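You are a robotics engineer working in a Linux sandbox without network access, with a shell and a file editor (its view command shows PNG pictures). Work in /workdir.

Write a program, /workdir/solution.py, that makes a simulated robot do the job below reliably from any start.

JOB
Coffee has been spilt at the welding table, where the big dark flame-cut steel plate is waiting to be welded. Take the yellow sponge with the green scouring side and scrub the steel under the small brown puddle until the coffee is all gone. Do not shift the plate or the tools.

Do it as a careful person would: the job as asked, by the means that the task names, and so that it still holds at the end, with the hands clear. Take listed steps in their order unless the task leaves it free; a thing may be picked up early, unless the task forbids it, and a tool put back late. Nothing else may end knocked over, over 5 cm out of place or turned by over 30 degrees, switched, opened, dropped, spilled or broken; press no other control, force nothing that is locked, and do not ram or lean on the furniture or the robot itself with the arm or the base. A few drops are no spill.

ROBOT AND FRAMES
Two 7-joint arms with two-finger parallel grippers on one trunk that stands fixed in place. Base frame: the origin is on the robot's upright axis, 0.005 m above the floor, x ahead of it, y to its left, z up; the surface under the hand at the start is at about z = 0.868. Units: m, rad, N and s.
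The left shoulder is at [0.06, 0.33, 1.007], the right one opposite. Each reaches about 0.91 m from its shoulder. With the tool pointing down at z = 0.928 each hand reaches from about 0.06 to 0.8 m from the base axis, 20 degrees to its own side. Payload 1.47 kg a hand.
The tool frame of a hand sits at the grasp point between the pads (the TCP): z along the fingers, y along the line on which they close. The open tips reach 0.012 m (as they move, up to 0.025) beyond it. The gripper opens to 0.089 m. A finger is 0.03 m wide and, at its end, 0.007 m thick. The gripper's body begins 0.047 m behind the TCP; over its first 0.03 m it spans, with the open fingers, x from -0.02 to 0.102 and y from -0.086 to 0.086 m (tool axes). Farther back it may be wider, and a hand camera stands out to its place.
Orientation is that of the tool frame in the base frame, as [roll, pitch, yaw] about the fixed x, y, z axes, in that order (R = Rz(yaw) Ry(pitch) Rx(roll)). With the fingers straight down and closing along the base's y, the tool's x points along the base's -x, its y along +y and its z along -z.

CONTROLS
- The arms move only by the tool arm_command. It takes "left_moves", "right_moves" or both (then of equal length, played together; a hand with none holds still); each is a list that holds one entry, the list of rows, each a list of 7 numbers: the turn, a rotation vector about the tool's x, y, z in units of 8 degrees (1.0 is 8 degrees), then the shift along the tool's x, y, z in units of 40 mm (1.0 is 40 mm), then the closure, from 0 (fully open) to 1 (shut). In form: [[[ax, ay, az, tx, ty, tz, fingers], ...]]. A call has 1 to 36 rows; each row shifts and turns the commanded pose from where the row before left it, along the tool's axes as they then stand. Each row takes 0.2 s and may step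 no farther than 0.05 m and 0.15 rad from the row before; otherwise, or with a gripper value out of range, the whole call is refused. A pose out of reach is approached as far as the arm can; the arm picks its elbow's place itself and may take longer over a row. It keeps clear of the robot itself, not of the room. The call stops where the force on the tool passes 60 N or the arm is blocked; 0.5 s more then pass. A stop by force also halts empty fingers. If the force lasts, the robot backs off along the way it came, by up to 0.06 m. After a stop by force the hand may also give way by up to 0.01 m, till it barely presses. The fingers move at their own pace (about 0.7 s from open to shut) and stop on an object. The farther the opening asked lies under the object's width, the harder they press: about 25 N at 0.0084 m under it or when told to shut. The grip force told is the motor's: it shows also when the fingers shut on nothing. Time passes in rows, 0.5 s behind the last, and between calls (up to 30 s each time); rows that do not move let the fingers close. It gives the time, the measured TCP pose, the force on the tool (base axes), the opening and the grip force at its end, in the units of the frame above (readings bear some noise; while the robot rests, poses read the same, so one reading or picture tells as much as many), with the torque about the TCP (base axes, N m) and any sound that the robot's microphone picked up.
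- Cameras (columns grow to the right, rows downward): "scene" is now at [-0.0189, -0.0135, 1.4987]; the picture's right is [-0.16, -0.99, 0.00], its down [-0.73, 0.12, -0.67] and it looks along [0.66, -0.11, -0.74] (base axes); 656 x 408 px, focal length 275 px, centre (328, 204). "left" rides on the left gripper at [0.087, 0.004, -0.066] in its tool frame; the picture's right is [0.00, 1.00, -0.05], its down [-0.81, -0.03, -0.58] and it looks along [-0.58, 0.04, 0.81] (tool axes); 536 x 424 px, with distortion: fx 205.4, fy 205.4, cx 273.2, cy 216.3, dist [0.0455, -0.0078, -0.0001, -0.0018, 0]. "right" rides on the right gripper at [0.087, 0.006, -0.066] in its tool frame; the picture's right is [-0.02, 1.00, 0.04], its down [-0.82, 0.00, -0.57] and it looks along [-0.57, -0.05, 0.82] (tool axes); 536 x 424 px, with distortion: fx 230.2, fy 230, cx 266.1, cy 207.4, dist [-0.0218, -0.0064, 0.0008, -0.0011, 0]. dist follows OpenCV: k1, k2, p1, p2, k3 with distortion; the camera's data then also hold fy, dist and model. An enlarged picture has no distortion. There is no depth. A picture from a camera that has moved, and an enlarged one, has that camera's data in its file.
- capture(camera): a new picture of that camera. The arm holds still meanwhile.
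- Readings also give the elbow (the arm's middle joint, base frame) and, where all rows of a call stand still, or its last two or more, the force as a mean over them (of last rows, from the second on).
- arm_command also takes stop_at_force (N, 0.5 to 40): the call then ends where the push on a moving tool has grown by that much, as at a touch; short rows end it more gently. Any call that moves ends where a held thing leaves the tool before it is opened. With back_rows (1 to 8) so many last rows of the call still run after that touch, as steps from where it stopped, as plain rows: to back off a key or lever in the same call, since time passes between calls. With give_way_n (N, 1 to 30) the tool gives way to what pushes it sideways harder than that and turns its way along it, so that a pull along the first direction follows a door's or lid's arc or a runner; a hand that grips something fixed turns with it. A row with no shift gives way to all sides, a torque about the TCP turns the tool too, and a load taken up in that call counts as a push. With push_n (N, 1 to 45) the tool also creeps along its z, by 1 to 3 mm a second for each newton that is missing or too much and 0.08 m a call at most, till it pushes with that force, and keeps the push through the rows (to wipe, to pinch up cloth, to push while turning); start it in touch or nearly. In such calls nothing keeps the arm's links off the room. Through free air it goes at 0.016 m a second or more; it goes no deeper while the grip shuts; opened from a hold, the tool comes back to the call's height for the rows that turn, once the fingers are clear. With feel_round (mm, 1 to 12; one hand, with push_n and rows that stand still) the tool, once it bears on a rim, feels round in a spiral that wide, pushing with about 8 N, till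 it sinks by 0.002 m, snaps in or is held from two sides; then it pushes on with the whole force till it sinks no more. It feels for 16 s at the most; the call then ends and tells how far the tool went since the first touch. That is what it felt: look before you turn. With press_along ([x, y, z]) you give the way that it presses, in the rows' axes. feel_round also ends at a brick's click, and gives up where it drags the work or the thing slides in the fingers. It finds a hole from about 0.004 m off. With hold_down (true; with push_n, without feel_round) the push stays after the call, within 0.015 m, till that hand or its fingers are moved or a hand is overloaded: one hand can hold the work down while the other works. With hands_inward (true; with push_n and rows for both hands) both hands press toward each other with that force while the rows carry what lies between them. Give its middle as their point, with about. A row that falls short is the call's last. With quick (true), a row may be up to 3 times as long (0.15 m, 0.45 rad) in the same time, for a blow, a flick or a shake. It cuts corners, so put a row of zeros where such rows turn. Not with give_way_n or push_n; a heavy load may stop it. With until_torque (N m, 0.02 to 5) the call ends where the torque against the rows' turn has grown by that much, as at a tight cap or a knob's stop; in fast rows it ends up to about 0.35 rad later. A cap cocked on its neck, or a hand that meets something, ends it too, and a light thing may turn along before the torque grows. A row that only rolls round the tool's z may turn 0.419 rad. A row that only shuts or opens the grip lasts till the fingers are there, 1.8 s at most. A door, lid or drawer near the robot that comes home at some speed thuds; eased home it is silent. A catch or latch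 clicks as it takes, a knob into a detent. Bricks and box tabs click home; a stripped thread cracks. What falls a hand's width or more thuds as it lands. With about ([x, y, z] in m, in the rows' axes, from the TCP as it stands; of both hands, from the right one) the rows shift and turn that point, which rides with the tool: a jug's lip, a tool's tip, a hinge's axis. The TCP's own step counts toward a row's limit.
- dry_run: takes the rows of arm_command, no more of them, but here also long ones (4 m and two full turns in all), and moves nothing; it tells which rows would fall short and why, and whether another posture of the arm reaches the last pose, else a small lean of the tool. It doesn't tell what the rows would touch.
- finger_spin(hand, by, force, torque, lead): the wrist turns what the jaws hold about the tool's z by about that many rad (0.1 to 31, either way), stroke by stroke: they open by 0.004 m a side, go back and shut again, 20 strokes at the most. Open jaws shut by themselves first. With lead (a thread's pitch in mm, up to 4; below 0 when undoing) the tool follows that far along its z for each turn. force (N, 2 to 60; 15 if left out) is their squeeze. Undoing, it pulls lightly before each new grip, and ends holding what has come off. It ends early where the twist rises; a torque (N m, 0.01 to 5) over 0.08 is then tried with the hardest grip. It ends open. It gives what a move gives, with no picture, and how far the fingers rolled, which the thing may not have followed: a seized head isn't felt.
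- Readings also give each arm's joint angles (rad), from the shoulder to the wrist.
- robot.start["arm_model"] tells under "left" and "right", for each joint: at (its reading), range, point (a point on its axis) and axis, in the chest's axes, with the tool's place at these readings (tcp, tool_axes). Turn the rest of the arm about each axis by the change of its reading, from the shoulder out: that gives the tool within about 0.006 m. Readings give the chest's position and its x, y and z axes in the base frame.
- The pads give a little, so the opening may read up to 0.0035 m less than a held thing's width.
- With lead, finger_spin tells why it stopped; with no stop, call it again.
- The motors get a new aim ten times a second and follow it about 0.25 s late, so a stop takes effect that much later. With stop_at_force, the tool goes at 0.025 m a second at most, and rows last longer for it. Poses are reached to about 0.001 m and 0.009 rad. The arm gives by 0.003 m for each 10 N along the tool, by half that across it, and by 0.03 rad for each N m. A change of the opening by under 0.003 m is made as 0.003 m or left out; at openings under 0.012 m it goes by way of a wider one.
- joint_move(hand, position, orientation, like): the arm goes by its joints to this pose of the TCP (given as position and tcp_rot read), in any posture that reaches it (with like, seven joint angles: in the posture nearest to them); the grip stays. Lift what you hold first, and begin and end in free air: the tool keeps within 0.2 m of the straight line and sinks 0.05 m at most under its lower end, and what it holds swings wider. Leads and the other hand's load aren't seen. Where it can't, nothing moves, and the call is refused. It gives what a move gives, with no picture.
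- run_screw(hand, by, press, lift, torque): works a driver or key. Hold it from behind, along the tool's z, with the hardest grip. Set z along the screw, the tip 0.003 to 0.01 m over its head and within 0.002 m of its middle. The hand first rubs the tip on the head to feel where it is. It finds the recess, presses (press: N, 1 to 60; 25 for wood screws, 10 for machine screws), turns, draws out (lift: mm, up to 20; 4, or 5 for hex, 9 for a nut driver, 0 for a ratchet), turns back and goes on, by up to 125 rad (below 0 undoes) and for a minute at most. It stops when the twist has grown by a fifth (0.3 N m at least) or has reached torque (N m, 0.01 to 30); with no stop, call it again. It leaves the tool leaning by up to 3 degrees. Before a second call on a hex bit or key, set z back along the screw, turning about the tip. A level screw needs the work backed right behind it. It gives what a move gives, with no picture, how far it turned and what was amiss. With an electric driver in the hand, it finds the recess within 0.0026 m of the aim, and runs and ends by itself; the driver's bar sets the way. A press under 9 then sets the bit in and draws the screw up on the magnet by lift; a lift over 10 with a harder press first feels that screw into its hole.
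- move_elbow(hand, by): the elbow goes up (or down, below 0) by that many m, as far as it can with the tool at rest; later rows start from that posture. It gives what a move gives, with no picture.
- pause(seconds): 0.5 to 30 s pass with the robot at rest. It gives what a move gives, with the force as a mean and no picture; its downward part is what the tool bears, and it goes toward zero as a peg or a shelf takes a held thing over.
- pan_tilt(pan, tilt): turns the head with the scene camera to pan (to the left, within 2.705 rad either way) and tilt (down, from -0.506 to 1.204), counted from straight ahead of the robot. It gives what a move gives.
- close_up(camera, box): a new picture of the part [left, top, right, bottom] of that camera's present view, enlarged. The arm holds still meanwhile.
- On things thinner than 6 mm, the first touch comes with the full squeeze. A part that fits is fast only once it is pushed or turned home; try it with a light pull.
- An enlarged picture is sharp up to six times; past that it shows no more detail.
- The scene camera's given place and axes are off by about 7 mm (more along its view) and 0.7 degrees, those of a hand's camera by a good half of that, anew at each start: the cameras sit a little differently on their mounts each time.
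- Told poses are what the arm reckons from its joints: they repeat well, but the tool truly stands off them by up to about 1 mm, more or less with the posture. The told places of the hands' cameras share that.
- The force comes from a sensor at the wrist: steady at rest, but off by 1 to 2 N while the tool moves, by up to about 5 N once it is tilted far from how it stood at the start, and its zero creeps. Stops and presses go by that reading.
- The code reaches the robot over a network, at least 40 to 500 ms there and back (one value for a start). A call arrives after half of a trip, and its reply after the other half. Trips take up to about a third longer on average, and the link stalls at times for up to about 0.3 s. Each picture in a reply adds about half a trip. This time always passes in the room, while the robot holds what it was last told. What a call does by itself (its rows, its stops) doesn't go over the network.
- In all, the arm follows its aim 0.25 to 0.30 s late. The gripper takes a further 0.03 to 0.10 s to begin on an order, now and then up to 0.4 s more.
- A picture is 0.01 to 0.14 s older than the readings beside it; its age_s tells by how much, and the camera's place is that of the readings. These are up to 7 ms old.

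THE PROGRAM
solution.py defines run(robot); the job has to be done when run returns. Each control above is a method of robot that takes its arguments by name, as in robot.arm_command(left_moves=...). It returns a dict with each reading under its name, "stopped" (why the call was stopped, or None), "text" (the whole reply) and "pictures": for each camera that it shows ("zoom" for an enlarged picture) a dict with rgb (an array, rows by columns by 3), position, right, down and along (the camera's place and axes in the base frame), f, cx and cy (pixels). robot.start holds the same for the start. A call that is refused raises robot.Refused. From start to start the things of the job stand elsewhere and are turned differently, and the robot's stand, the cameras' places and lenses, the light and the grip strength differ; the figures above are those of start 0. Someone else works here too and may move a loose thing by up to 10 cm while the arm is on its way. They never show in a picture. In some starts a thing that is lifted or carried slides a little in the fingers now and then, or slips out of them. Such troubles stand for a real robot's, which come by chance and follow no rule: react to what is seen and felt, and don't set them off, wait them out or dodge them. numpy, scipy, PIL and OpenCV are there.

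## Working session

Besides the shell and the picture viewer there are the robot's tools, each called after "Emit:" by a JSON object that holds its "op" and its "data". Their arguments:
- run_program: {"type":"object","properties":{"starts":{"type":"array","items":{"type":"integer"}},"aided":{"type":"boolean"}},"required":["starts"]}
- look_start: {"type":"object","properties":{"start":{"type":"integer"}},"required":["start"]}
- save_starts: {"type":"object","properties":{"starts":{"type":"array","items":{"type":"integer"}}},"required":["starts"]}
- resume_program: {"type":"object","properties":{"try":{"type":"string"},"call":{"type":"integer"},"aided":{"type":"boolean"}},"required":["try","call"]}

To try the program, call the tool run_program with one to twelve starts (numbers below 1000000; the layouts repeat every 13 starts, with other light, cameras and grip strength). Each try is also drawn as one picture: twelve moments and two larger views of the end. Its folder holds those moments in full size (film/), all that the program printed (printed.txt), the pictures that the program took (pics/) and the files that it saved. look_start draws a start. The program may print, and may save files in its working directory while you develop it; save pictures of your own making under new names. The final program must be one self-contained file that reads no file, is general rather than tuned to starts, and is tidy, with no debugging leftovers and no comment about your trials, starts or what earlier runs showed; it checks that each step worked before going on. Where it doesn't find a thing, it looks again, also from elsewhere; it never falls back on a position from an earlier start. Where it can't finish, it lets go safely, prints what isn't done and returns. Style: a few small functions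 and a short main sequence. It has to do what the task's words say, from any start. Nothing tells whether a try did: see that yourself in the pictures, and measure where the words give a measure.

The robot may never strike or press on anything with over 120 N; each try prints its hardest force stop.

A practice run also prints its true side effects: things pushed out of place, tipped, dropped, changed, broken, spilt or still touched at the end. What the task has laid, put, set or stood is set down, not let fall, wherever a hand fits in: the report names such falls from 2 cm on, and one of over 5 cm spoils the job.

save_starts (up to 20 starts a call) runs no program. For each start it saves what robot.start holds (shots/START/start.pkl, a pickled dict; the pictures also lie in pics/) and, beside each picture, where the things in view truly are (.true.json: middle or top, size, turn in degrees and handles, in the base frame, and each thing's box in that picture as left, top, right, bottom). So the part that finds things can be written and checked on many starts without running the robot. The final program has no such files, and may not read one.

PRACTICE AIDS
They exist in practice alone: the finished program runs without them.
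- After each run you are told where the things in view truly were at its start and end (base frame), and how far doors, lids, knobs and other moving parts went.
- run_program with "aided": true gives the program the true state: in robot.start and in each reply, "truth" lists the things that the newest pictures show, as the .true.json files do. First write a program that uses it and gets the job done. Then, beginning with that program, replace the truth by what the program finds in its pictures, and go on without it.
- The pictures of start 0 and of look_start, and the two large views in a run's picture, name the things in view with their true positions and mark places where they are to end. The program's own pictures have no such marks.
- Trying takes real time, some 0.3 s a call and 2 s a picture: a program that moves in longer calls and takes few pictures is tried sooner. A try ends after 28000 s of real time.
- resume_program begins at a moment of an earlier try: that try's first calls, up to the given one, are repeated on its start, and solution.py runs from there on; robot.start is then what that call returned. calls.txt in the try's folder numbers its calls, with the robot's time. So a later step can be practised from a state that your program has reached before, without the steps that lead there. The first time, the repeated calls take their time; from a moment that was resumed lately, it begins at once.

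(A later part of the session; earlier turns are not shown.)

View /tmp/h0.png

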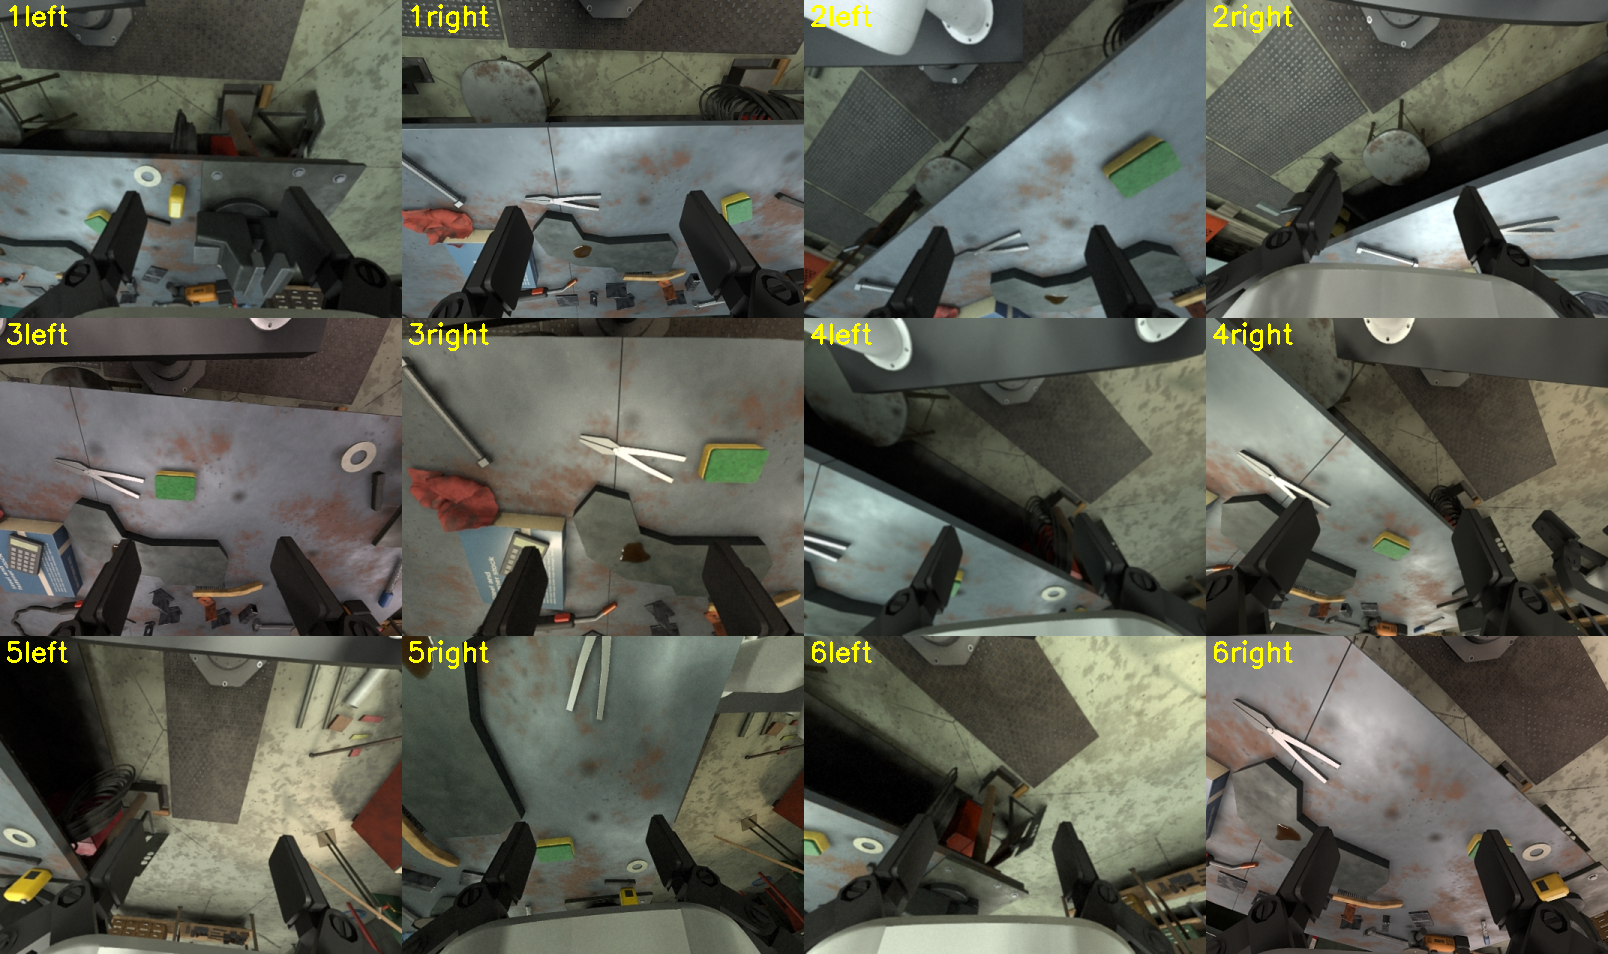

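View /tmp/h12.png

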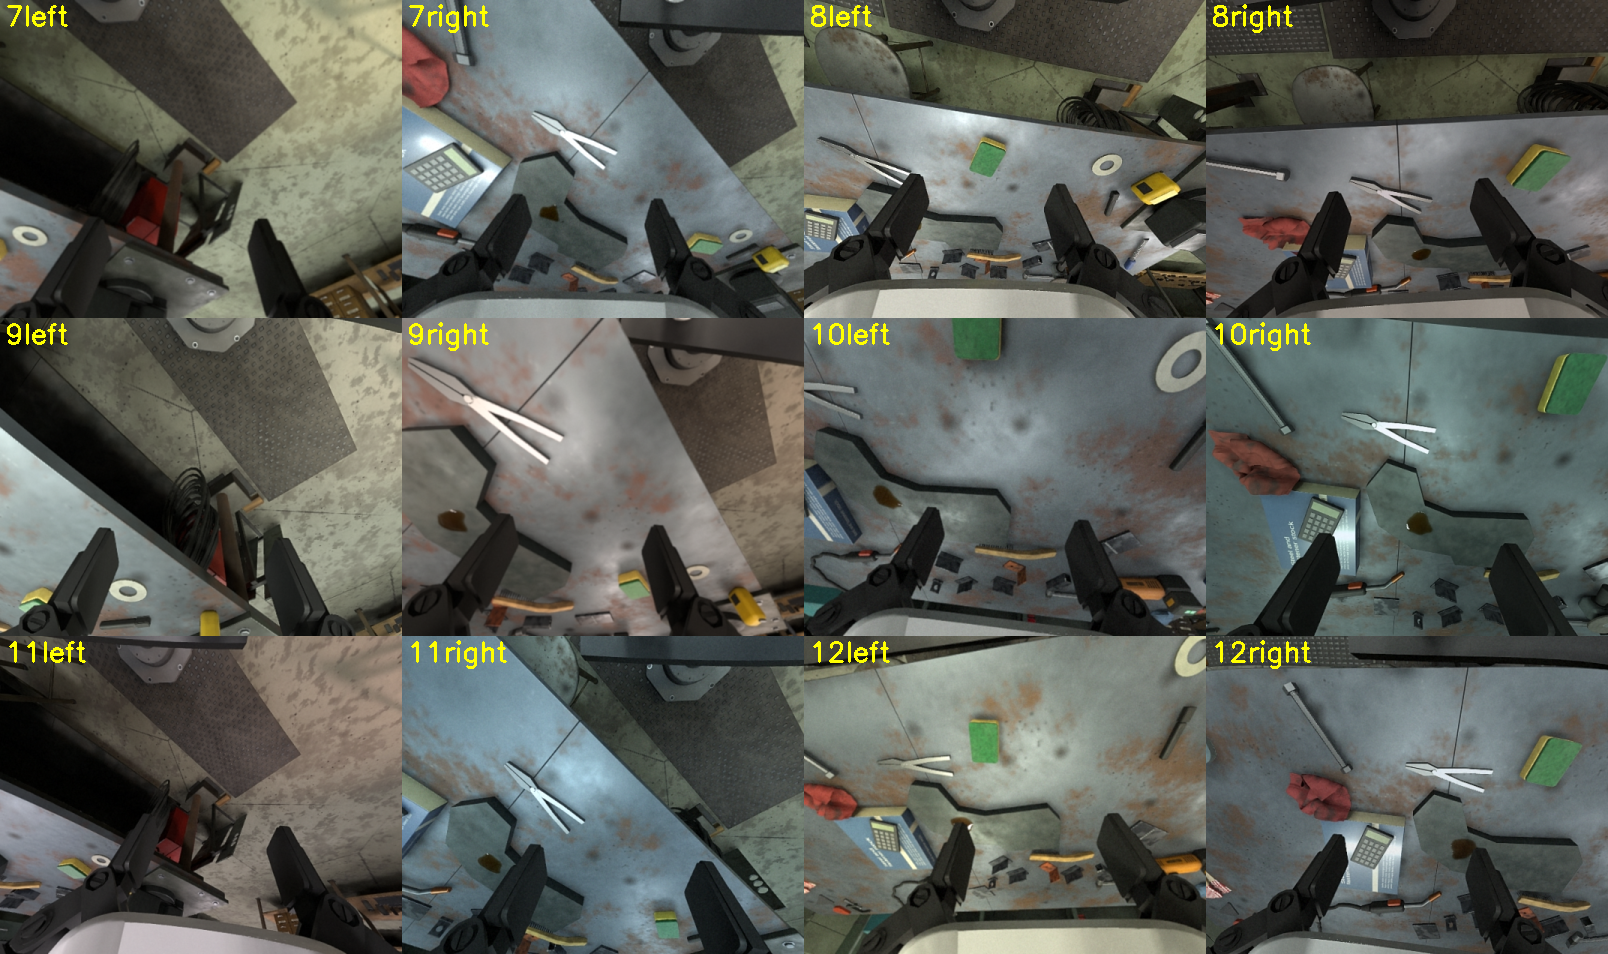

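Emit:
{"op": "look_start", "data": {"start": 11}}

```text
t: 0.0
left_position: [0.343, 0.4081, 1.1713]
left_tcp_rot: [-3.142, 0.0, 3.141]
left_ft_force: [0.0, 0.0, 0.0]
left_wrist_torque: [0.0, 0.0, 0.0]
left_width: 0.0887
left_gripper_force: 0.0
left_joint angles: [1.393, -1.077, -0.641, 1.866, -0.674, 2.14, -2.494]
left_elbow: [0.049, 0.5698, 1.1831]
right_position: [0.3499, -0.3556, 1.2089]
right_tcp_rot: [-3.142, 0.005, 3.14]
right_ft_force: [0.0, 0.0, 0.0]
right_wrist_torque: [0.0, 0.0, 0.0]
right_width: 0.0887
right_gripper_force: 0.1
right_joint angles: [-1.15, -0.686, 0.55, 1.78, 0.367, 1.943, 2.576]
right_elbow: [0.0229, -0.1811, 1.262]
chest position: [0.0, -0.0001, 1.0069]
chest axes: [[1.0, -0.0001, 0.0], [0.0001, 1.0, 0.0], [0.0, 0.0, 1.0]]
head pan, tilt: [-0.504, 0.782]
pictures: runs/002_start11/pics/000_scene.png, runs/002_start11/pics/000_right.png, runs/002_start11/pics/000_left.png
```

```bash
cd /workdir; cat > t1.py <<'E'
import pickle, json, numpy as np, cv2
def ray(p,uv):
    K=np.array([[p['f'],0,p['cx']],[0,p.get('fy',p['f']),p['cy']],[0,0,1]])
    n=cv2.undistortPoints(np.array(uv,float).reshape(-1,1,2),K,np.array(p.get('dist',np.zeros(5)),float)).reshape(-1,2)
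    d=n[:,:1]*p['right']+n[:,1:]*p['down']+p['along']
    return d/np.linalg.norm(d,axis=1,keepdims=True)
px={0:('right',290*.75,256*.75),1:('right',582-402,251),2:('left',1054-804,299),3:('right',635-402,552-318),5:('right',415-402,665-636),6:('right',1287-1206,832-636),7:('right',549-402,212),8:('right',1421-1206,254),9:('right',452-402,520-318),10:('right',1418-1206,522-318),11:('right',489-402,863-636),12:('right',1462-1206,848-636)}
for s,(c,u,v) in px.items():
    d=pickle.load(open(f'shots/{s}/start.pkl','rb'))
    th={}
    for cc in ['scene','left','right']:
        for t in json.load(open(f'shots/{s}/pics/000_{cc}.true.json'))['things']: th[t['name']]=t
    p=d['pictures'][c]; r=ray(p,[u/.75,v/.75])[0]
    z=th['sponge']['top_z']-0.004
    P=p['position']+r*(z-p['position'][2])/r[2]
    S=np.array(th['sponge']['centre'])
    C=np.array(th['sponge']['corners'])[:,:2]
    e=[C[1]-C[0],C[2]-C[1]]; e.sort(key=np.linalg.norm)
    out=f'{s} puddle {P.round(3)} sponge {S} {np.linalg.norm(e[1]):.3f}x{np.linalg.norm(e[0]):.3f}'
    for h,sh in (('L',[.06,.33]),('R',[.06,-.33])):
        rad=S[:2]-sh
        a=np.degrees(np.arccos(abs(rad@e[1])/np.linalg.norm(rad)/np.linalg.norm(e[1])))
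        out+=f' | {h}: sp {np.linalg.norm(rad):.2f} ang {a:2.0f} pud {np.linalg.norm(P[:2]-sh):.2f}'
    print(out)
E
python3 t1.py
```

```text
0 puddle [ 0.623 -0.117  0.895] sponge [0.248 0.078 0.884] 0.087x0.058 | L: sp 0.31 ang  3 pud 0.72 | R: sp 0.45 ang 64 pud 0.60
1 puddle [ 0.885 -0.229  0.961] sponge [0.748 0.253 0.949] 0.092x0.062 | L: sp 0.69 ang 28 pud 1.00 | R: sp 0.90 ang 19 pud 0.83
2 puddle [0.815 0.547 1.003] sponge [0.353 0.669 0.991] 0.097x0.064 | L: sp 0.45 ang 84 pud 0.79 | R: sp 1.04 ang 59 pud 1.16
3 puddle [ 0.658 -0.064  0.91 ] sponge [0.445 0.106 0.899] 0.088x0.059 | L: sp 0.45 ang 64 pud 0.72 | R: sp 0.58 ang 37 pud 0.65
5 puddle [ 0.078 -0.922  0.978] sponge [ 0.487 -0.818  0.965] 0.094x0.063 | L: sp 1.22 ang 17 pud 1.25 | R: sp 0.65 ang 38 pud 0.59
6 puddle [ 0.63  -0.704  0.98 ] sponge [ 0.689 -0.157  0.968] 0.094x0.063 | L: sp 0.80 ang 65 pud 1.18 | R: sp 0.65 ang 62 pud 0.68
7 puddle [ 0.65  -0.65   0.969] sponge [ 0.813 -0.098  0.957] 0.095x0.063 | L: sp 0.87 ang 74 pud 1.14 | R: sp 0.79 ang 59 pud 0.67
8 puddle [ 0.839 -0.113  0.958] sponge [0.517 0.141 0.946] 0.092x0.061 | L: sp 0.49 ang  3 pud 0.90 | R: sp 0.66 ang 65 pud 0.81
9 puddle [ 0.547 -0.788  1.004] sponge [ 0.811 -0.326  0.991] 0.098x0.065 | L: sp 1.00 ang 76 pud 1.22 | R: sp 0.75 ang 35 pud 0.67
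10 puddle [ 0.554 -0.177  0.879] sponge [0.233 0.057 0.868] 0.084x0.056 | L: sp 0.32 ang 58 pud 0.71 | R: sp 0.42 ang 66 pud 0.52
11 puddle [ 0.662 -0.682  0.961] sponge [ 0.9   -0.139  0.948] 0.093x0.063 | L: sp 0.96 ang 47 pud 1.18 | R: sp 0.86 ang  5 pud 0.70
12 puddle [ 0.583 -0.169  0.854] sponge [ 0.344 -0.044  0.844] 0.083x0.055 | L: sp 0.47 ang 44 pud 0.72 | R: sp 0.40 ang 54 pud 0.55
```

```bash
mkdir -p /workdir/dev; cd /workdir; cat > dev/lib0.py <<'E'
import numpy as np, cv2, pickle
from scipy.spatial.transform import Rotation as Rot
np.set_printoptions(precision=4, suppress=True, linewidth=200)
def tool(yaw, tilt=0.0):
    return Rot.from_euler('z', yaw).as_matrix() @ Rot.from_euler('y', -tilt).as_matrix() @ np.diag([1., -1, -1])
class Arm:
    def __init__(s, robot, hand):
        s.r, s.h, s.last, s.grip = robot, hand, robot.start, 0.0
    @property
    def p(s): return np.array(s.last[s.h+'_position'])
    @property
    def R(s): return Rot.from_euler('xyz', s.last[s.h+'_tcp_rot']).as_matrix()
    def rows(s, poses, step=0.04):
        p, R = s.p, s.R; out = []
        for q, Q in poses:
            q = np.array(q, float); Q = R if Q is None else Q
            w = Rot.from_matrix(R.T @ Q).as_rotvec()
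            n = int(max(1, np.ceil(np.linalg.norm(q-p)/step), np.ceil(np.linalg.norm(w)/0.13)))
            for i in range(n):
                out.append([*(w/n/np.radians(8)), *(R.T @ (q-p)/n/0.04), s.grip])
                R = R @ Rot.from_rotvec(w/n).as_matrix()
            p = q
        return [[float(v) for v in r] for r in out]
    def send(s, rows, **kw):
        for i in range(0, len(rows), 36):
            s.last = s.r.arm_command(**{s.h+'_moves': [rows[i:i+36]]}, **kw)
            L = s.last
            print('t', L['t'], 'p', s.p, 'F', L[s.h+'_ft_force'], 'w', L[s.h+'_width'], 'g', L[s.h+'_gripper_force'], 'q', L[s.h+'_joint angles'], L['stopped'], list(L['pictures']))
            if s.last['stopped']: break
        return s.last
    def go(s, p, R=None, step=0.04, **kw): return s.send(s.rows([(p, R)], step), **kw)
    def jaws(s, g):
        s.grip = g
        return s.send([[0, 0, 0, 0, 0, 0, g]]*2)
def truth(rep, name='sponge'):
    for t in rep.get('truth') or []:
        if name in t['name']: return t
E
cat > dev/e1.py <<'E'
def run(robot):
    a = Arm(robot, 'right')
    print(robot.start['truth'])
    S = np.array([0.248, 0.078, 0.884]); yaw = np.arctan2(0.063-0.13, 0.298-0.243)+np.pi
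    P = np.array([0.623, -0.117, 0.895])
    r = a.go(P+[-0.03, 0, 0.15], tool(1.2))
    print(r['text'])
    r = robot.capture(camera='right'); print(r['text']); print(r.get('truth'))
    r = robot.close_up(camera='right', box=[150, 50, 400, 250]); print(r['text'], {k: v for k, v in r['pictures']['zoom'].items() if k != 'rgb'}, r['pictures']['zoom']['rgb'].shape)
    b = Arm(robot, 'left'); b.go([0.3, 0.45, 1.2])
    a.go(S+[0, 0, 0.12], tool(yaw))
    robot.capture(camera='right')
    a.go(S+[0, 0, 0.016], step=0.02)
    robot.capture(camera='right')
    for w in (0.06, 0.055, 0.05, 0.045, 0.04):
        a.jaws(1-w/0.089)
        r = robot.capture(camera='right'); print(r.get('truth'))
    a.go(S+[0, 0, 0.08], step=0.02)
    r = robot.capture(camera='right'); print(r.get('truth'))
    a.go(P+[0, 0, 0.06], tool(1.2))
    r = robot.capture(camera='right'); print(r.get('truth'))
    r = a.go(P+[0, 0, 0.015], stop_at_force=3); print(r['text'])
    for k in range(3):
        c = a.p
        r = a.send(a.rows([(c, None)]*4+[(c+[dx, 0, 0], None) for dx in (0.03, -0.03, 0)], 0.015), push_n=6); print(r['text'])
        r = robot.capture(camera='right'); print(r.get('truth'))
        a.go(c+[0, 0, 0.1])
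        r = robot.capture(camera='right'); print(r.get('truth'))
        a.go(c+[0, 0, 0.002])
    a.go(c+[0, 0, 0.05])
    a.go(S+[0, 0, 0.07], tool(yaw))
    a.go(S+[0, 0, 0.01], stop_at_force=2)
    a.jaws(0)
    a.go(S+[0, 0, 0.15])
E
cat dev/lib0.py dev/e1.py > solution.py
```

```text
(no output)
```

Emit:
{"op": "run_program", "data": {"starts": [0], "aided": true}}

```text
start 0: the program ran to its end; ended at 55 s after 43 calls; force stops 0; side effects: none; picture: runs/003_start0/film.png
truly, at the start (base frame, m): sponge middle [0.248, 0.078, 0.884]; pliers jaw middle [0.416, -0.221, 0.873], turned to -0.0 degrees (shut 0.0, open 28.0); long pliers middle [0.429, -0.219, 0.874], turned -66.0 degrees; marker cap middle [0.339, 0.448, 0.876], turned -172.0 degrees; marker pen middle [0.386, 0.455, 0.876], turned -172.0 degrees; flame-cut crank plate middle [0.61, -0.03, 0.882], turned -176.0 degrees; draw bolt middle [0.347, -0.481, 0.88], turned 107.0 degrees; calculator middle [0.641, -0.368, 0.918], turned 159.0 degrees; large washer middle [0.264, 0.477, 0.871], turned 144.0 degrees
truly, at the end (base frame, m): sponge middle [0.248, 0.077, 0.884]; tape measure middle [0.274, 0.568, 0.899], turned 166.0 degrees; marker cap middle [0.339, 0.448, 0.876], turned -172.0 degrees; large washer middle [0.264, 0.477, 0.871], turned 144.0 degrees; marker pen middle [0.386, 0.455, 0.876], turned -172.0 degrees; pliers jaw middle [0.416, -0.221, 0.873], turned to -0.0 degrees (shut 0.0, open 28.0); long pliers middle [0.429, -0.219, 0.874], turned -66.0 degrees; flame-cut crank plate middle [0.61, -0.03, 0.882], turned -176.0 degrees
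truly, parts that move: pliers jaw turns from 0 (shut) to 28 (open) degrees: -0 at the start, -0 to -0 on the way, -0 at the end; welding gun trigger slides from 0 (shut) to 6 (open) mm: -0 at the start, -0 to -0 on the way, -0 at the end
rns', 'axis': [0.0, 0.0, 1.0], 'pivot': [0.435, -0.248, 0.873], 'now': -0.0, 'shut_open': [0.0, 28.0]}, {'name': 'stock catalog', 'centre': [0.701, -0.394, 0.89], 'size': [0.291, 0.223, 0.044], 'yaw': 180.0, 'tilt': 0, 'foot_top_z': [0.868, 0.912]}, {'name': 'tape measure', 'centre': [0.274, 0.568, 0.899], 'size': [0.085, 0.041, 0.062], 'yaw': 166.0, 'tilt': 0, 'foot_top_z': [0.868, 0.93]}, {'name': 'marker cap', 'centre': [0.339, 0.448, 0.876], 'size': [0.016, 0.016, 0.029], 'yaw': -172.0, 'tilt': 90, 'foot_top_z': [0.868, 0.884]}, {'name': 'tacked tee joint', 'centre': [0.86, 0.053, 0.891], 'size': [0.087, 0.058, 0.045], 'yaw': 57.0, 'tilt': 0, 'foot_top_z': [0.868, 0.913]}, {'name': 'large washer', 'centre': [0.264, 0.477, 0.871], 'size': [0.072, 0.072, 0.005], 'yaw': 144.0, 'tilt': 0, 'foot_top_z': [0.868, 0.873]}, {'name': 'marker pen', 'centre': [0.386, 0.455, 0.876], 'size': [0.016, 0.016, 0.11], 'yaw': -172.0, 'tilt': 90, 'foot_top_z': [0.868, 0.884]}, {'name': 'steel wire brush', 'centre': [0.796, 0.238, 0.887], 'size': [0.249, 0.025, 0.037], 'yaw': -77.0, 'tilt': 0, 'foot_top_z': [0.868, 0.905]}, {'name': 'welding gun', 'centre': [0.934, -0.274, 0.886], 'size': [0.323, 0.079, 0.035], 'yaw': 109.0, 'tilt': 0, 'foot_top_z': [0.868, 0.903]}, {'name': 'shop rag', 'centre': [0.514, -0.516, 0.883], 'corners': [[0.464, -0.6, 0.871], [0.56, -0.565, 0.884], [0.563, -0.425, 0.921], [0.481, -0.459, 0.876]], 'top_z': 0.921, 'own_corners': [[0.536, -0.544, 0.869], [0.464, -0.6, 0.871], [0.513, -0.522, 0.899], [0.563, -0.425, 0.921]], 'lies_open':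 0.47}]
t 44.0 p [ 0.6233 -0.1178  0.9399] F [0.1, -0.2, -0.3] w 0.042 g 6.6 q [0.696, 0.51, -0.44, 1.478, 0.227, 1.206, -0.974] None []
t 45.0 p [ 0.6236 -0.1176  0.9876] F [0.0, -0.1, -0.5] w 0.042 g 7.2 q [0.679, 0.489, -0.435, 1.368, 0.208, 1.332, -0.958] None []
t 48.7 p [0.2483 0.077  0.954 ] F [0.1, -0.1, -0.2] w 0.042 g 7.0 q [1.126, -0.056, 0.01, 2.143, 0.003, 1.054, -1.122] None []
t 51.6 p [0.2486 0.0777 0.906 ] F [-0.1, -0.1, 1.0] w 0.042 g 7.0 q [1.115, 0.007, 0.021, 2.218, 0.002, 0.918, -1.122] stopped in row 2 (right hand): the force on the tool changed by as much as was asked; the commanded pose now lies on the row's line, as far along as the tool got []
t 53.9 p [0.2474 0.0778 0.9062] F [-0.2, 0.0, 0.0] w 0.0888 g 0.1 q [1.117, 0.005, 0.023, 2.218, 0.002, 0.918, -1.121] None []
t 55.3 p [0.2478 0.0779 1.0345] F [0.1, 0.5, 0.1] w 0.0888 g 0.0 q [1.096, -0.103, 0.04, 1.96, 0.007, 1.283, -1.124] None []
```

```bash
cd /workdir; ls runs/003_start0 runs/003_start0/pics; python3 - <<'E'
import re
for l in open('runs/003_start0/printed.txt'):
    if l.startswith('[{'):
        t=eval(l); print('  TRUTH',[x for x in t if 'sponge' in x['name'] or 'coff' in x['name'] or 'pud' in x['name']])
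    elif re.match('(left_|chest|head|right_)',l): pass
    else: print(l.rstrip()[:400])
E
```

```text
runs/003_start0:
calls.txt
film
film.png
pics
printed.txt
solution.py

runs/003_start0/pics:
000_left.json
000_left.png
000_right.json
000_right.png
000_scene.json
000_scene.png
002_right.json
002_right.png
003_zoom.json
003_zoom.png
007_right.json
007_right.png
009_right.json
009_right.png
012_right.json
012_right.png
014_right.json
014_right.png
016_right.json
016_right.png
018_right.json
018_right.png
021_right.json
021_right.png
023_right.json
023_right.png
025_right.json
025_right.png
029_right.json
029_right.png
032_right.json
032_right.png
036_right.json
036_right.png
038_right.json
038_right.png
042_right.json
042_right.png
044_right.json
044_right.png
  TRUTH [{'name': 'sponge', 'centre': [0.248, 0.078, 0.884], 'corners': [[0.253, 0.026, 0.896], [0.298, 0.063, 0.871], [0.243, 0.13, 0.871], [0.198, 0.093, 0.871]], 'top_z': 0.899}]
t 3.6 p [ 0.5929 -0.1168  1.0458] F [0.1, -0.1, 0.1] w 0.0888 g 0.0 q [0.824, 0.396, -0.583, 1.363, 0.213, 1.449, -0.946] None []
t: 3.6
right joints allow a turn about the tool's z of: [4.363, -2.094]
taken
  TRUTH [{'name': 'sponge', 'centre': [0.248, 0.078, 0.884], 'corners': [[0.253, 0.026, 0.896], [0.298, 0.063, 0.871], [0.243, 0.13, 0.871], [0.198, 0.093, 0.871]], 'top_z': 0.899}]
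2.05 times; it has an f, cx and cy of its own {'position': array([ 0.6297, -0.0367,  1.11  ]), 'right': array([ 0.9215, -0.3858, -0.0442]), 'down': array([-0.2924, -0.7643,  0.5747]), 'along': array([-0.2556, -0.5167, -0.8172]), 'f': 473.0, 'cx': 248.0, 'cy': 332.6, 'age_s': 0.019} (421, 536, 3)
t 6.3 p [0.3007 0.451  1.1997] F [0.0, -0.1, -0.2] w 0.0888 g 0.0 q [0.979, -0.934, -0.579, 1.824, -0.532, 2.096, -2.822] None []
t 9.0 p [0.247  0.0765 1.0032] F [0.2, -0.1, 0.0] w 0.0888 g 0.1 q [1.267, -0.099, -0.119, 2.047, -0.019, 1.19, -1.11] None []
t 10.9 p [0.2477 0.079  0.9002] F [0.0, 0.1, 0.2] w 0.0888 g 0.1 q [1.244, 0.016, -0.101, 2.227, -0.003, 0.895, -1.119] None []
t 12.5 p [0.2476 0.0789 0.9005] F [0.0, 0.1, 1.0] w 0.0609 g 1.3 q [1.244, 0.014, -0.103, 2.229, -0.003, 0.897, -1.119] None []
  TRUTH [{'name': 'sponge', 'centre': [0.248, 0.078, 0.884], 'corners': [[0.253, 0.026, 0.871], [0.298, 0.063, 0.871], [0.243, 0.13, 0.896], [0.198, 0.093, 0.871]], 'top_z': 0.899}]
t 13.9 p [0.2475 0.0789 0.9011] F [0.0, 0.0, 2.0] w 0.0561 g 4.1 q [1.244, 0.012, -0.101, 2.227, -0.003, 0.899, -1.119] None []
  TRUTH [{'name': 'sponge', 'centre': [0.248, 0.078, 0.884], 'corners': [[0.253, 0.026, 0.871], [0.298, 0.063, 0.871], [0.243, 0.13, 0.871], [0.198, 0.093, 0.871]], 'top_z': 0.899}]
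t 15.2 p [0.2475 0.0791 0.9013] F [-0.1, -0.1, 3.1] w 0.0513 g 5.9 q [1.244, 0.012, -0.101, 2.227, -0.003, 0.897, -1.119] None []
  TRUTH [{'name': 'sponge', 'centre': [0.248, 0.078, 0.884], 'corners': [[0.253, 0.026, 0.871], [0.298, 0.064, 0.871], [0.243, 0.13, 0.871], [0.198, 0.093, 0.871]], 'top_z': 0.899}]
t 16.6 p [0.2478 0.0791 0.902 ] F [0.0, -0.2, 3.5] w 0.0471 g 6.7 q [1.244, 0.012, -0.101, 2.227, -0.003, 0.899, -1.119] None []
  TRUTH [{'name': 'sponge', 'centre': [0.248, 0.079, 0.884], 'corners': [[0.252, 0.027, 0.872], [0.298, 0.064, 0.871], [0.244, 0.13, 0.871], [0.198, 0.093, 0.872]], 'top_z': 0.899}]
t 17.8 p [0.2479 0.0792 0.9023] F [-0.2, -0.3, 4.5] w 0.0423 g 8.1 q [1.244, 0.01, -0.101, 2.227, -0.003, 0.897, -1.119] None []
  TRUTH [{'name': 'sponge', 'centre': [0.248, 0.079, 0.884], 'corners': [[0.252, 0.027, 0.872], [0.298, 0.065, 0.872], [0.244, 0.13, 0.872], [0.199, 0.092, 0.872]], 'top_z': 0.899}]
t 19.3 p [0.2478 0.0776 0.9622] F [-0.3, 0.0, 0.0] w 0.042 g 6.7 q [1.232, -0.066, -0.089, 2.131, -0.01, 1.072, -1.114] None []
  TRUTH [{'name': 'sponge', 'centre': [0.248, 0.077, 0.94], 'corners': [[0.251, 0.026, 0.928], [0.298, 0.064, 0.928], [0.246, 0.129, 0.928], [0.198, 0.09, 0.928]], 'top_z': 0.957}]
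t 22.6 p [ 0.6229 -0.1176  0.9527] F [-0.1, -0.2, -0.1] w 0.042 g 6.6 q [0.757, 0.518, -0.529, 1.452, 0.269, 1.248, -1.005] None []
  TRUTH [{'name': 'sponge', 'centre': [0.623, -0.118, 0.93], 'corners': [[0.636, -0.168, 0.918], [0.666, -0.091, 0.919], [0.609, -0.068, 0.919], [0.579, -0.145, 0.919]], 'top_z': 0.948}]
t 24.5 p [ 0.6233 -0.1169  0.9326] F [-0.1, 0.0, 1.3] w 0.042 g 7.2 q [0.754, 0.531, -0.515, 1.489, 0.274, 1.197, -1.0] stopped in row 2 (right hand): the force on the tool changed by as much as was asked; the commanded pose now lies on the row's line, as far along as the tool got []
t: 24.5
right joints allow a turn about the tool's z of: [4.363, -2.269]
stopped in row 2 (right hand): the force on the tool changed by as much as was asked; the commanded pose now lies on the row's line, as far along as the tool got
t 28.2 p [ 0.6227 -0.116   0.9273] F [-2.7, 0.0, 5.7] w 0.0423 g 8.5 q [0.737, 0.529, -0.489, 1.501, 0.262, 1.18, -0.993] None []
t: 28.2
right joints allow a turn about the tool's z of: [4.363, -2.269]
  TRUTH [{'name': 'sponge', 'centre': [0.621, -0.117, 0.911], 'corners': [[0.634, -0.167, 0.923], [0.664, -0.089, 0.922], [0.61, -0.067, 0.899], [0.578, -0.145, 0.899]], 'top_z': 0.927}]
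t 29.7 p [ 0.6235 -0.1175  1.0294] F [-0.1, 0.1, -0.1] w 0.042 g 6.6 q [0.689, 0.497, -0.478, 1.244, 0.225, 1.454, -0.963] None []
  TRUTH [{'name': 'sponge', 'centre': [0.623, -0.118, 1.007], 'corners': [[0.636, -0.169, 0.995], [0.667, -0.092, 0.995], [0.61, -0.068, 0.995], [0.579, -0.145, 0.995]], 'top_z': 1.025}]
t 31.1 p [ 0.6232 -0.1172  0.9355] F [-0.3, 0.2, 0.3] w 0.042 g 7.2 q [0.737, 0.524, -0.492, 1.485, 0.258, 1.199, -0.991] None []
t 34.7 p [ 0.6227 -0.1157  0.9268] F [-2.9, -0.2, 6.0] w 0.0429 g 8.6 q [0.719, 0.525, -0.463, 1.501, 0.248, 1.176, -0.986] None []
t: 34.7
right joints allow a turn about the tool's z of: [4.363, -2.269]
  TRUTH [{'name': 'sponge', 'centre': [0.621, -0.117, 0.911], 'corners': [[0.634, -0.166, 0.923], [0.665, -0.089, 0.922], [0.61, -0.066, 0.899], [0.578, -0.145, 0.899]], 'top_z': 0.927}]
t 36.2 p [ 0.6236 -0.1179  1.0326] F [-0.2, -0.1, -0.2] w 0.042 g 6.7 q [0.67, 0.494, -0.454, 1.236, 0.213, 1.461, -0.956] None []
  TRUTH [{'name': 'sponge', 'centre': [0.623, -0.119, 1.01], 'corners': [[0.636, -0.169, 0.998], [0.667, -0.092, 0.998], [0.61, -0.069, 0.998], [0.579, -0.146, 0.999]], 'top_z': 1.028}]
t 37.6 p [ 0.6233 -0.1174  0.9375] F [-0.1, 0.0, 0.1] w 0.042 g 6.7 q [0.717, 0.517, -0.466, 1.482, 0.243, 1.203, -0.983] None []
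t 41.2 p [ 0.6223 -0.1161  0.9272] F [-3.0, 0.1, 5.6] w 0.0423 g 8.3 q [0.7, 0.518, -0.438, 1.504, 0.234, 1.175, -0.977] None []
t: 41.2
right joints allow a turn about the tool's z of: [4.363, -2.269]
  TRUTH [{'name': 'sponge', 'centre': [0.621, -0.117, 0.911], 'corners': [[0.634, -0.166, 0.923], [0.664, -0.089, 0.922], [0.609, -0.066, 0.899], [0.578, -0.145, 0.899]], 'top_z': 0.927}]
t 42.6 p [ 0.6237 -0.1176  1.0339] F [-0.3, 0.3, -0.7] w 0.042 g 6.7 q [0.653, 0.492, -0.428, 1.227, 0.201, 1.466, -0.948] None []
  TRUTH [{'name': 'sponge', 'centre': [0.624, -0.118, 1.012], 'corners': [[0.636, -0.168, 1.0], [0.667, -0.091, 1.001], [0.611, -0.068, 1.001], [0.58, -0.145, 1.001]], 'top_z': 1.03}]
t 44.0 p [ 0.6233 -0.1178  0.9399] F [0.1, -0.2, -0.3] w 0.042 g 6.6 q [0.696, 0.51, -0.44, 1.478, 0.227, 1.206, -0.974] None []
t 45.0 p [ 0.6236 -0.1176  0.9876] F [0.0, -0.1, -0.5] w 0.042 g 7.2 q [0.679, 0.489, -0.435, 1.368, 0.208, 1.332, -0.958] None []
t 48.7 p [0.2483 0.077  0.954 ] F [0.1, -0.1, -0.2] w 0.042 g 7.0 q [1.126, -0.056, 0.01, 2.143, 0.003, 1.054, -1.122] None []
t 51.6 p [0.2486 0.0777 0.906 ] F [-0.1, -0.1, 1.0] w 0.042 g 7.0 q [1.115, 0.007, 0.021, 2.218, 0.002, 0.918, -1.122] stopped in row 2 (right hand): the force on the tool changed by as much as was asked; the commanded pose now lies on the row's line, as far along as the tool got []
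t 53.9 p [0.2474 0.0778 0.9062] F [-0.2, 0.0, 0.0] w 0.0888 g 0.1 q [1.117, 0.005, 0.023, 2.218, 0.002, 0.918, -1.121] None []
t 55.3 p [0.2478 0.0779 1.0345] F [0.1, 0.5, 0.1] w 0.0888 g 0.0 q [1.096, -0.103, 0.04, 1.96, 0.007, 1.283, -1.124] None []
```

View /workdir/runs/003_start0/film.png

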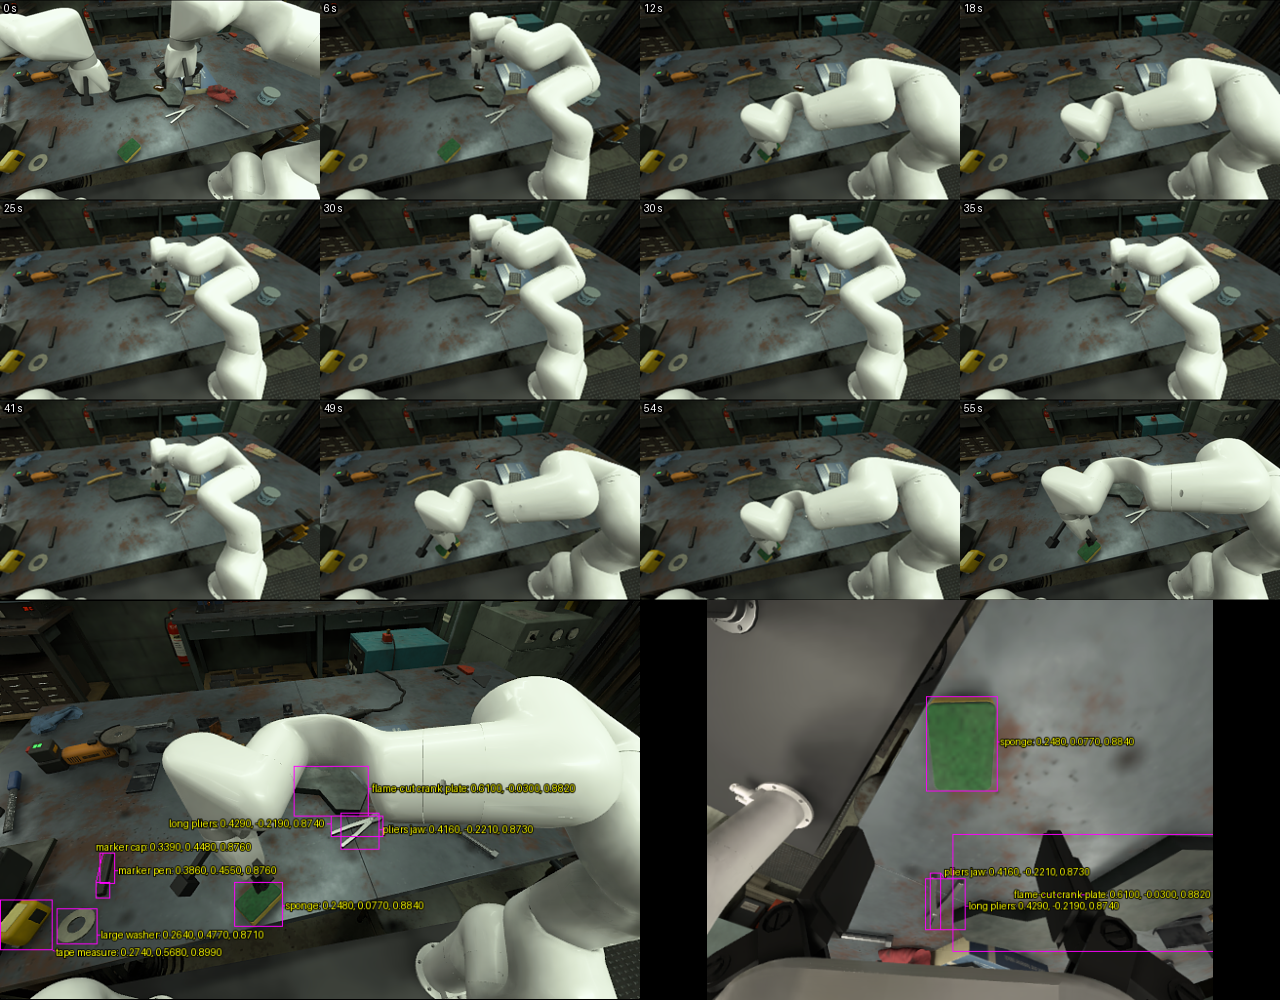

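```bash
cd /workdir; cat > mont.py <<'E'
import sys, cv2, numpy as np, os
# mont.py out cols width files...
out, cols, w = sys.argv[1], int(sys.argv[2]), int(sys.argv[3])
ims=[]
for f in sys.argv[4:]:
    im=cv2.imread(f); h=int(im.shape[0]*w/im.shape[1])
    im=cv2.resize(im,(w,h),interpolation=cv2.INTER_AREA if w<im.shape[1] else cv2.INTER_CUBIC)
    parts=f.split('/')
    cv2.putText(im,(parts[1] if len(parts)>2 else '')+' '+os.path.basename(f)[:-4],(4,14),0,0.45,(0,255,255),1)
    ims.append(im)
H=max(i.shape[0] for i in ims)
ims=[np.pad(i,((0,H-i.shape[0]),(0,0),(0,0))) for i in ims]
while len(ims)%cols: ims.append(np.zeros_like(ims[0]))
cv2.imwrite(out,np.vstack([np.hstack(ims[i:i+cols]) for i in range(0,len(ims),cols)]))
E
P=runs/003_start0/pics; python3 mont.py /tmp/a.png 3 480 $P/{002_right,003_zoom,007_right,009_right,021_right,025_right,032_right,038_right,044_right}.png; ls runs/003_start0/film; cat runs/003_start0/calls.txt | cut -c1-150 | head -8
```

```text
00_0s.png
01_6s.png
02_12s.png
03_18s.png
04_25s.png
05_30s.png
06_30s.png
07_35s.png
08_41s.png
09_49s.png
10_54s.png
11_55s.png
1 3.6 s arm_command
2 3.7 s capture
3 3.8 s close_up
4 6.3 s arm_command
5 9.0 s arm_command
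6 9.1 s capture
7 10.9 s arm_command
8 11.0 s capture
```

View /tmp/a.png

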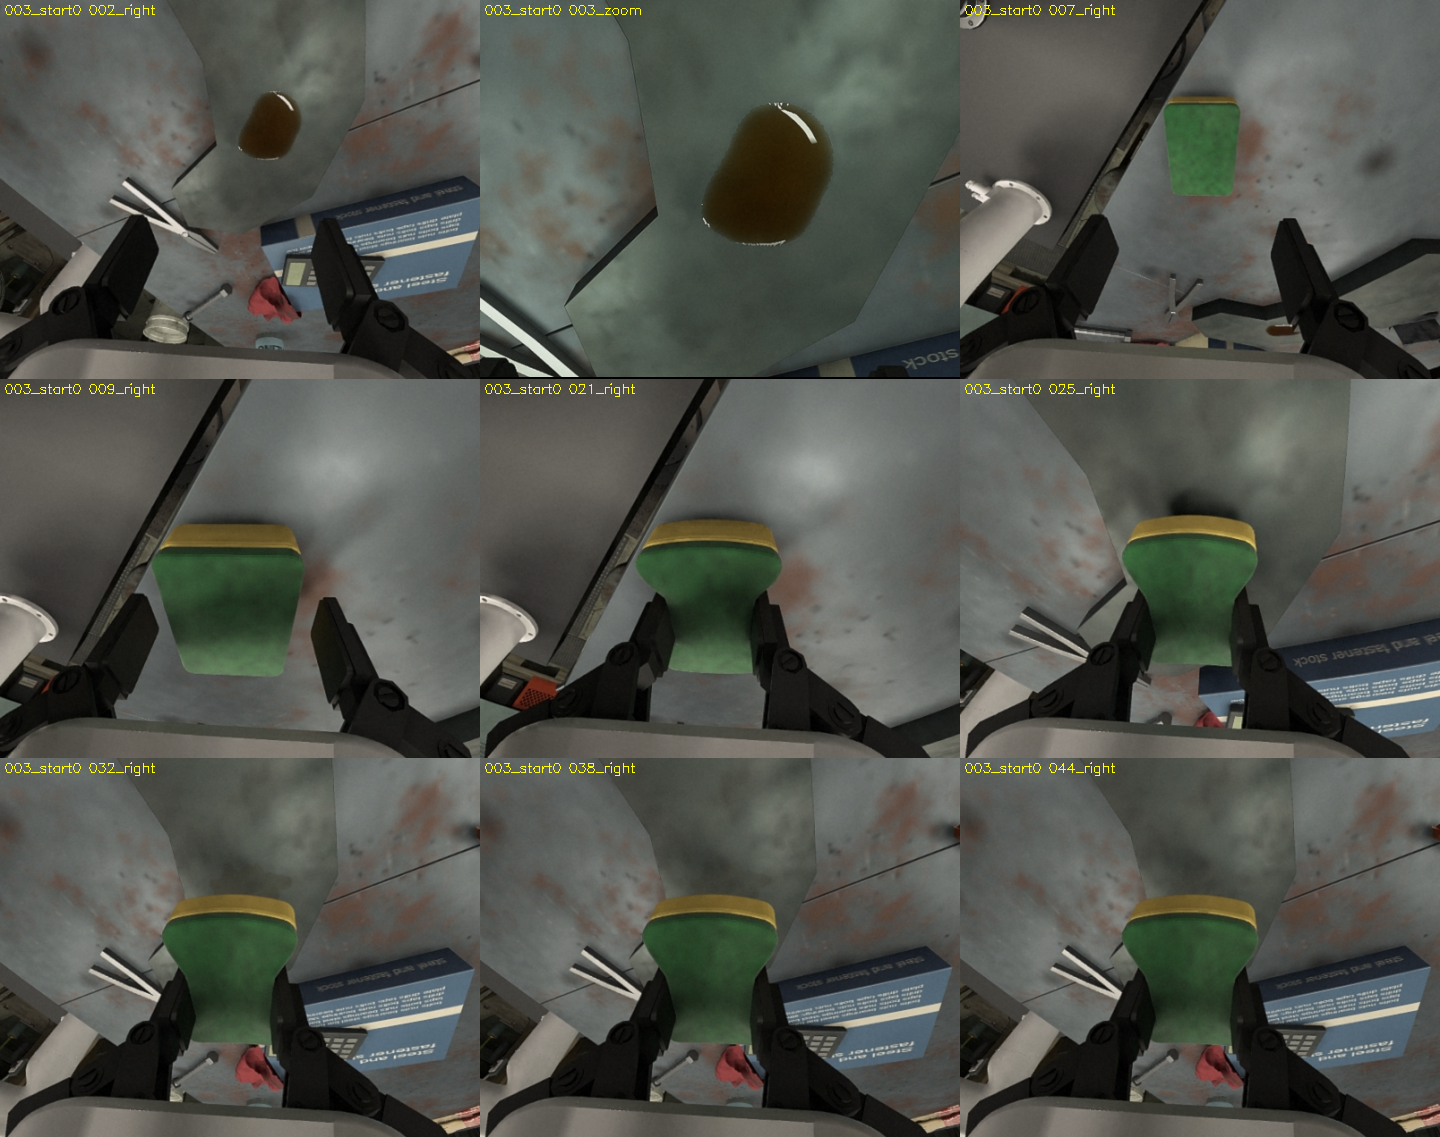

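```bash
cd /workdir; cat >> dev/lib0.py <<'E'
def project(p, X):
    X = np.atleast_2d(X) - p['position']
    c = np.stack([X @ p['right'], X @ p['down'], X @ p['along']], 1)
    K = np.array([[p['f'], 0, p['cx']], [0, p.get('fy', p['f']), p['cy']], [0, 0, 1]])
    return cv2.projectPoints(c, np.zeros(3), np.zeros(3), K, np.array(p.get('dist', np.zeros(5)), float))[0].reshape(-1, 2)
def zoom(robot, cam, P, r=0.07):
    pic = robot.capture(camera=cam)['pictures'][cam]
    uv = project(pic, P + np.array([[r, 0, 0], [-r, 0, 0], [0, r, 0], [0, -r, 0]]))
    h, w = pic['rgb'].shape[:2]
    lo, hi = np.maximum(uv.min(0), 0), np.minimum(uv.max(0), [w, h])
    return robot.close_up(camera=cam, box=[int(v) for v in (*lo, *hi)])
E
cat > dev/e2.py <<'E'
def run(robot):
    a = Arm(robot, 'right')
    S = np.array([0.248, 0.078, 0.884]); yaw = np.arctan2(0.063-0.13, 0.298-0.243)+np.pi
    P = np.array([0.623, -0.117, 0.895])
    b = Arm(robot, 'left'); b.go([0.3, 0.45, 1.2])
    a.go(P+[-0.03, 0, 0.15], tool(1.2))
    a.go(S+[0, 0, 0.12], tool(yaw))
    a.go(S+[0, 0, 0.013], step=0.02)
    a.jaws(1-0.036/0.089)
    a.go(S+[0, 0, 0.08], step=0.02)
    R = tool(1.2); V = P + [0, 0, 0.10] - 0.09*R[:, 0]
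    def look():
        a.go(a.p*[1,1,0]+[0,0,V[2]]); a.go(V, R); r = zoom(robot, 'right', P); print(truth(r)); zoom(robot, 'scene', P)
    look()
    for f, strokes in [(0, []), (4, []), (3, [0.01, -0.01, 0]), (3, [0.01, -0.01, 0]), (3, [0.02, -0.02, 0]), (6, [0.01, -0.01, 0]), (6, [0.02, -0.02, 0]), (10, [0.02, -0.02, 0]), (14, [0.02, -0.02, 0]*2)]:
        a.go(P+[0, 0, 0.05])
        a.go(P+[0, 0, 0.015], stop_at_force=2)
        c = a.p
        if f:
            a.send(a.rows([(c, None)]*4+[(c+dx*R[:, 0], None) for dx in strokes], 0.01), push_n=f)
            print(truth(robot.capture(camera='right')))
        look()
    a.go(S+[0, 0, 0.07], tool(yaw))
    a.go(S+[0, 0, 0.0], stop_at_force=2)
    a.jaws(0)
    a.go(S+[0, 0, 0.15])
E
cat dev/lib0.py dev/e2.py > solution.py
```

```text
(no output)
```

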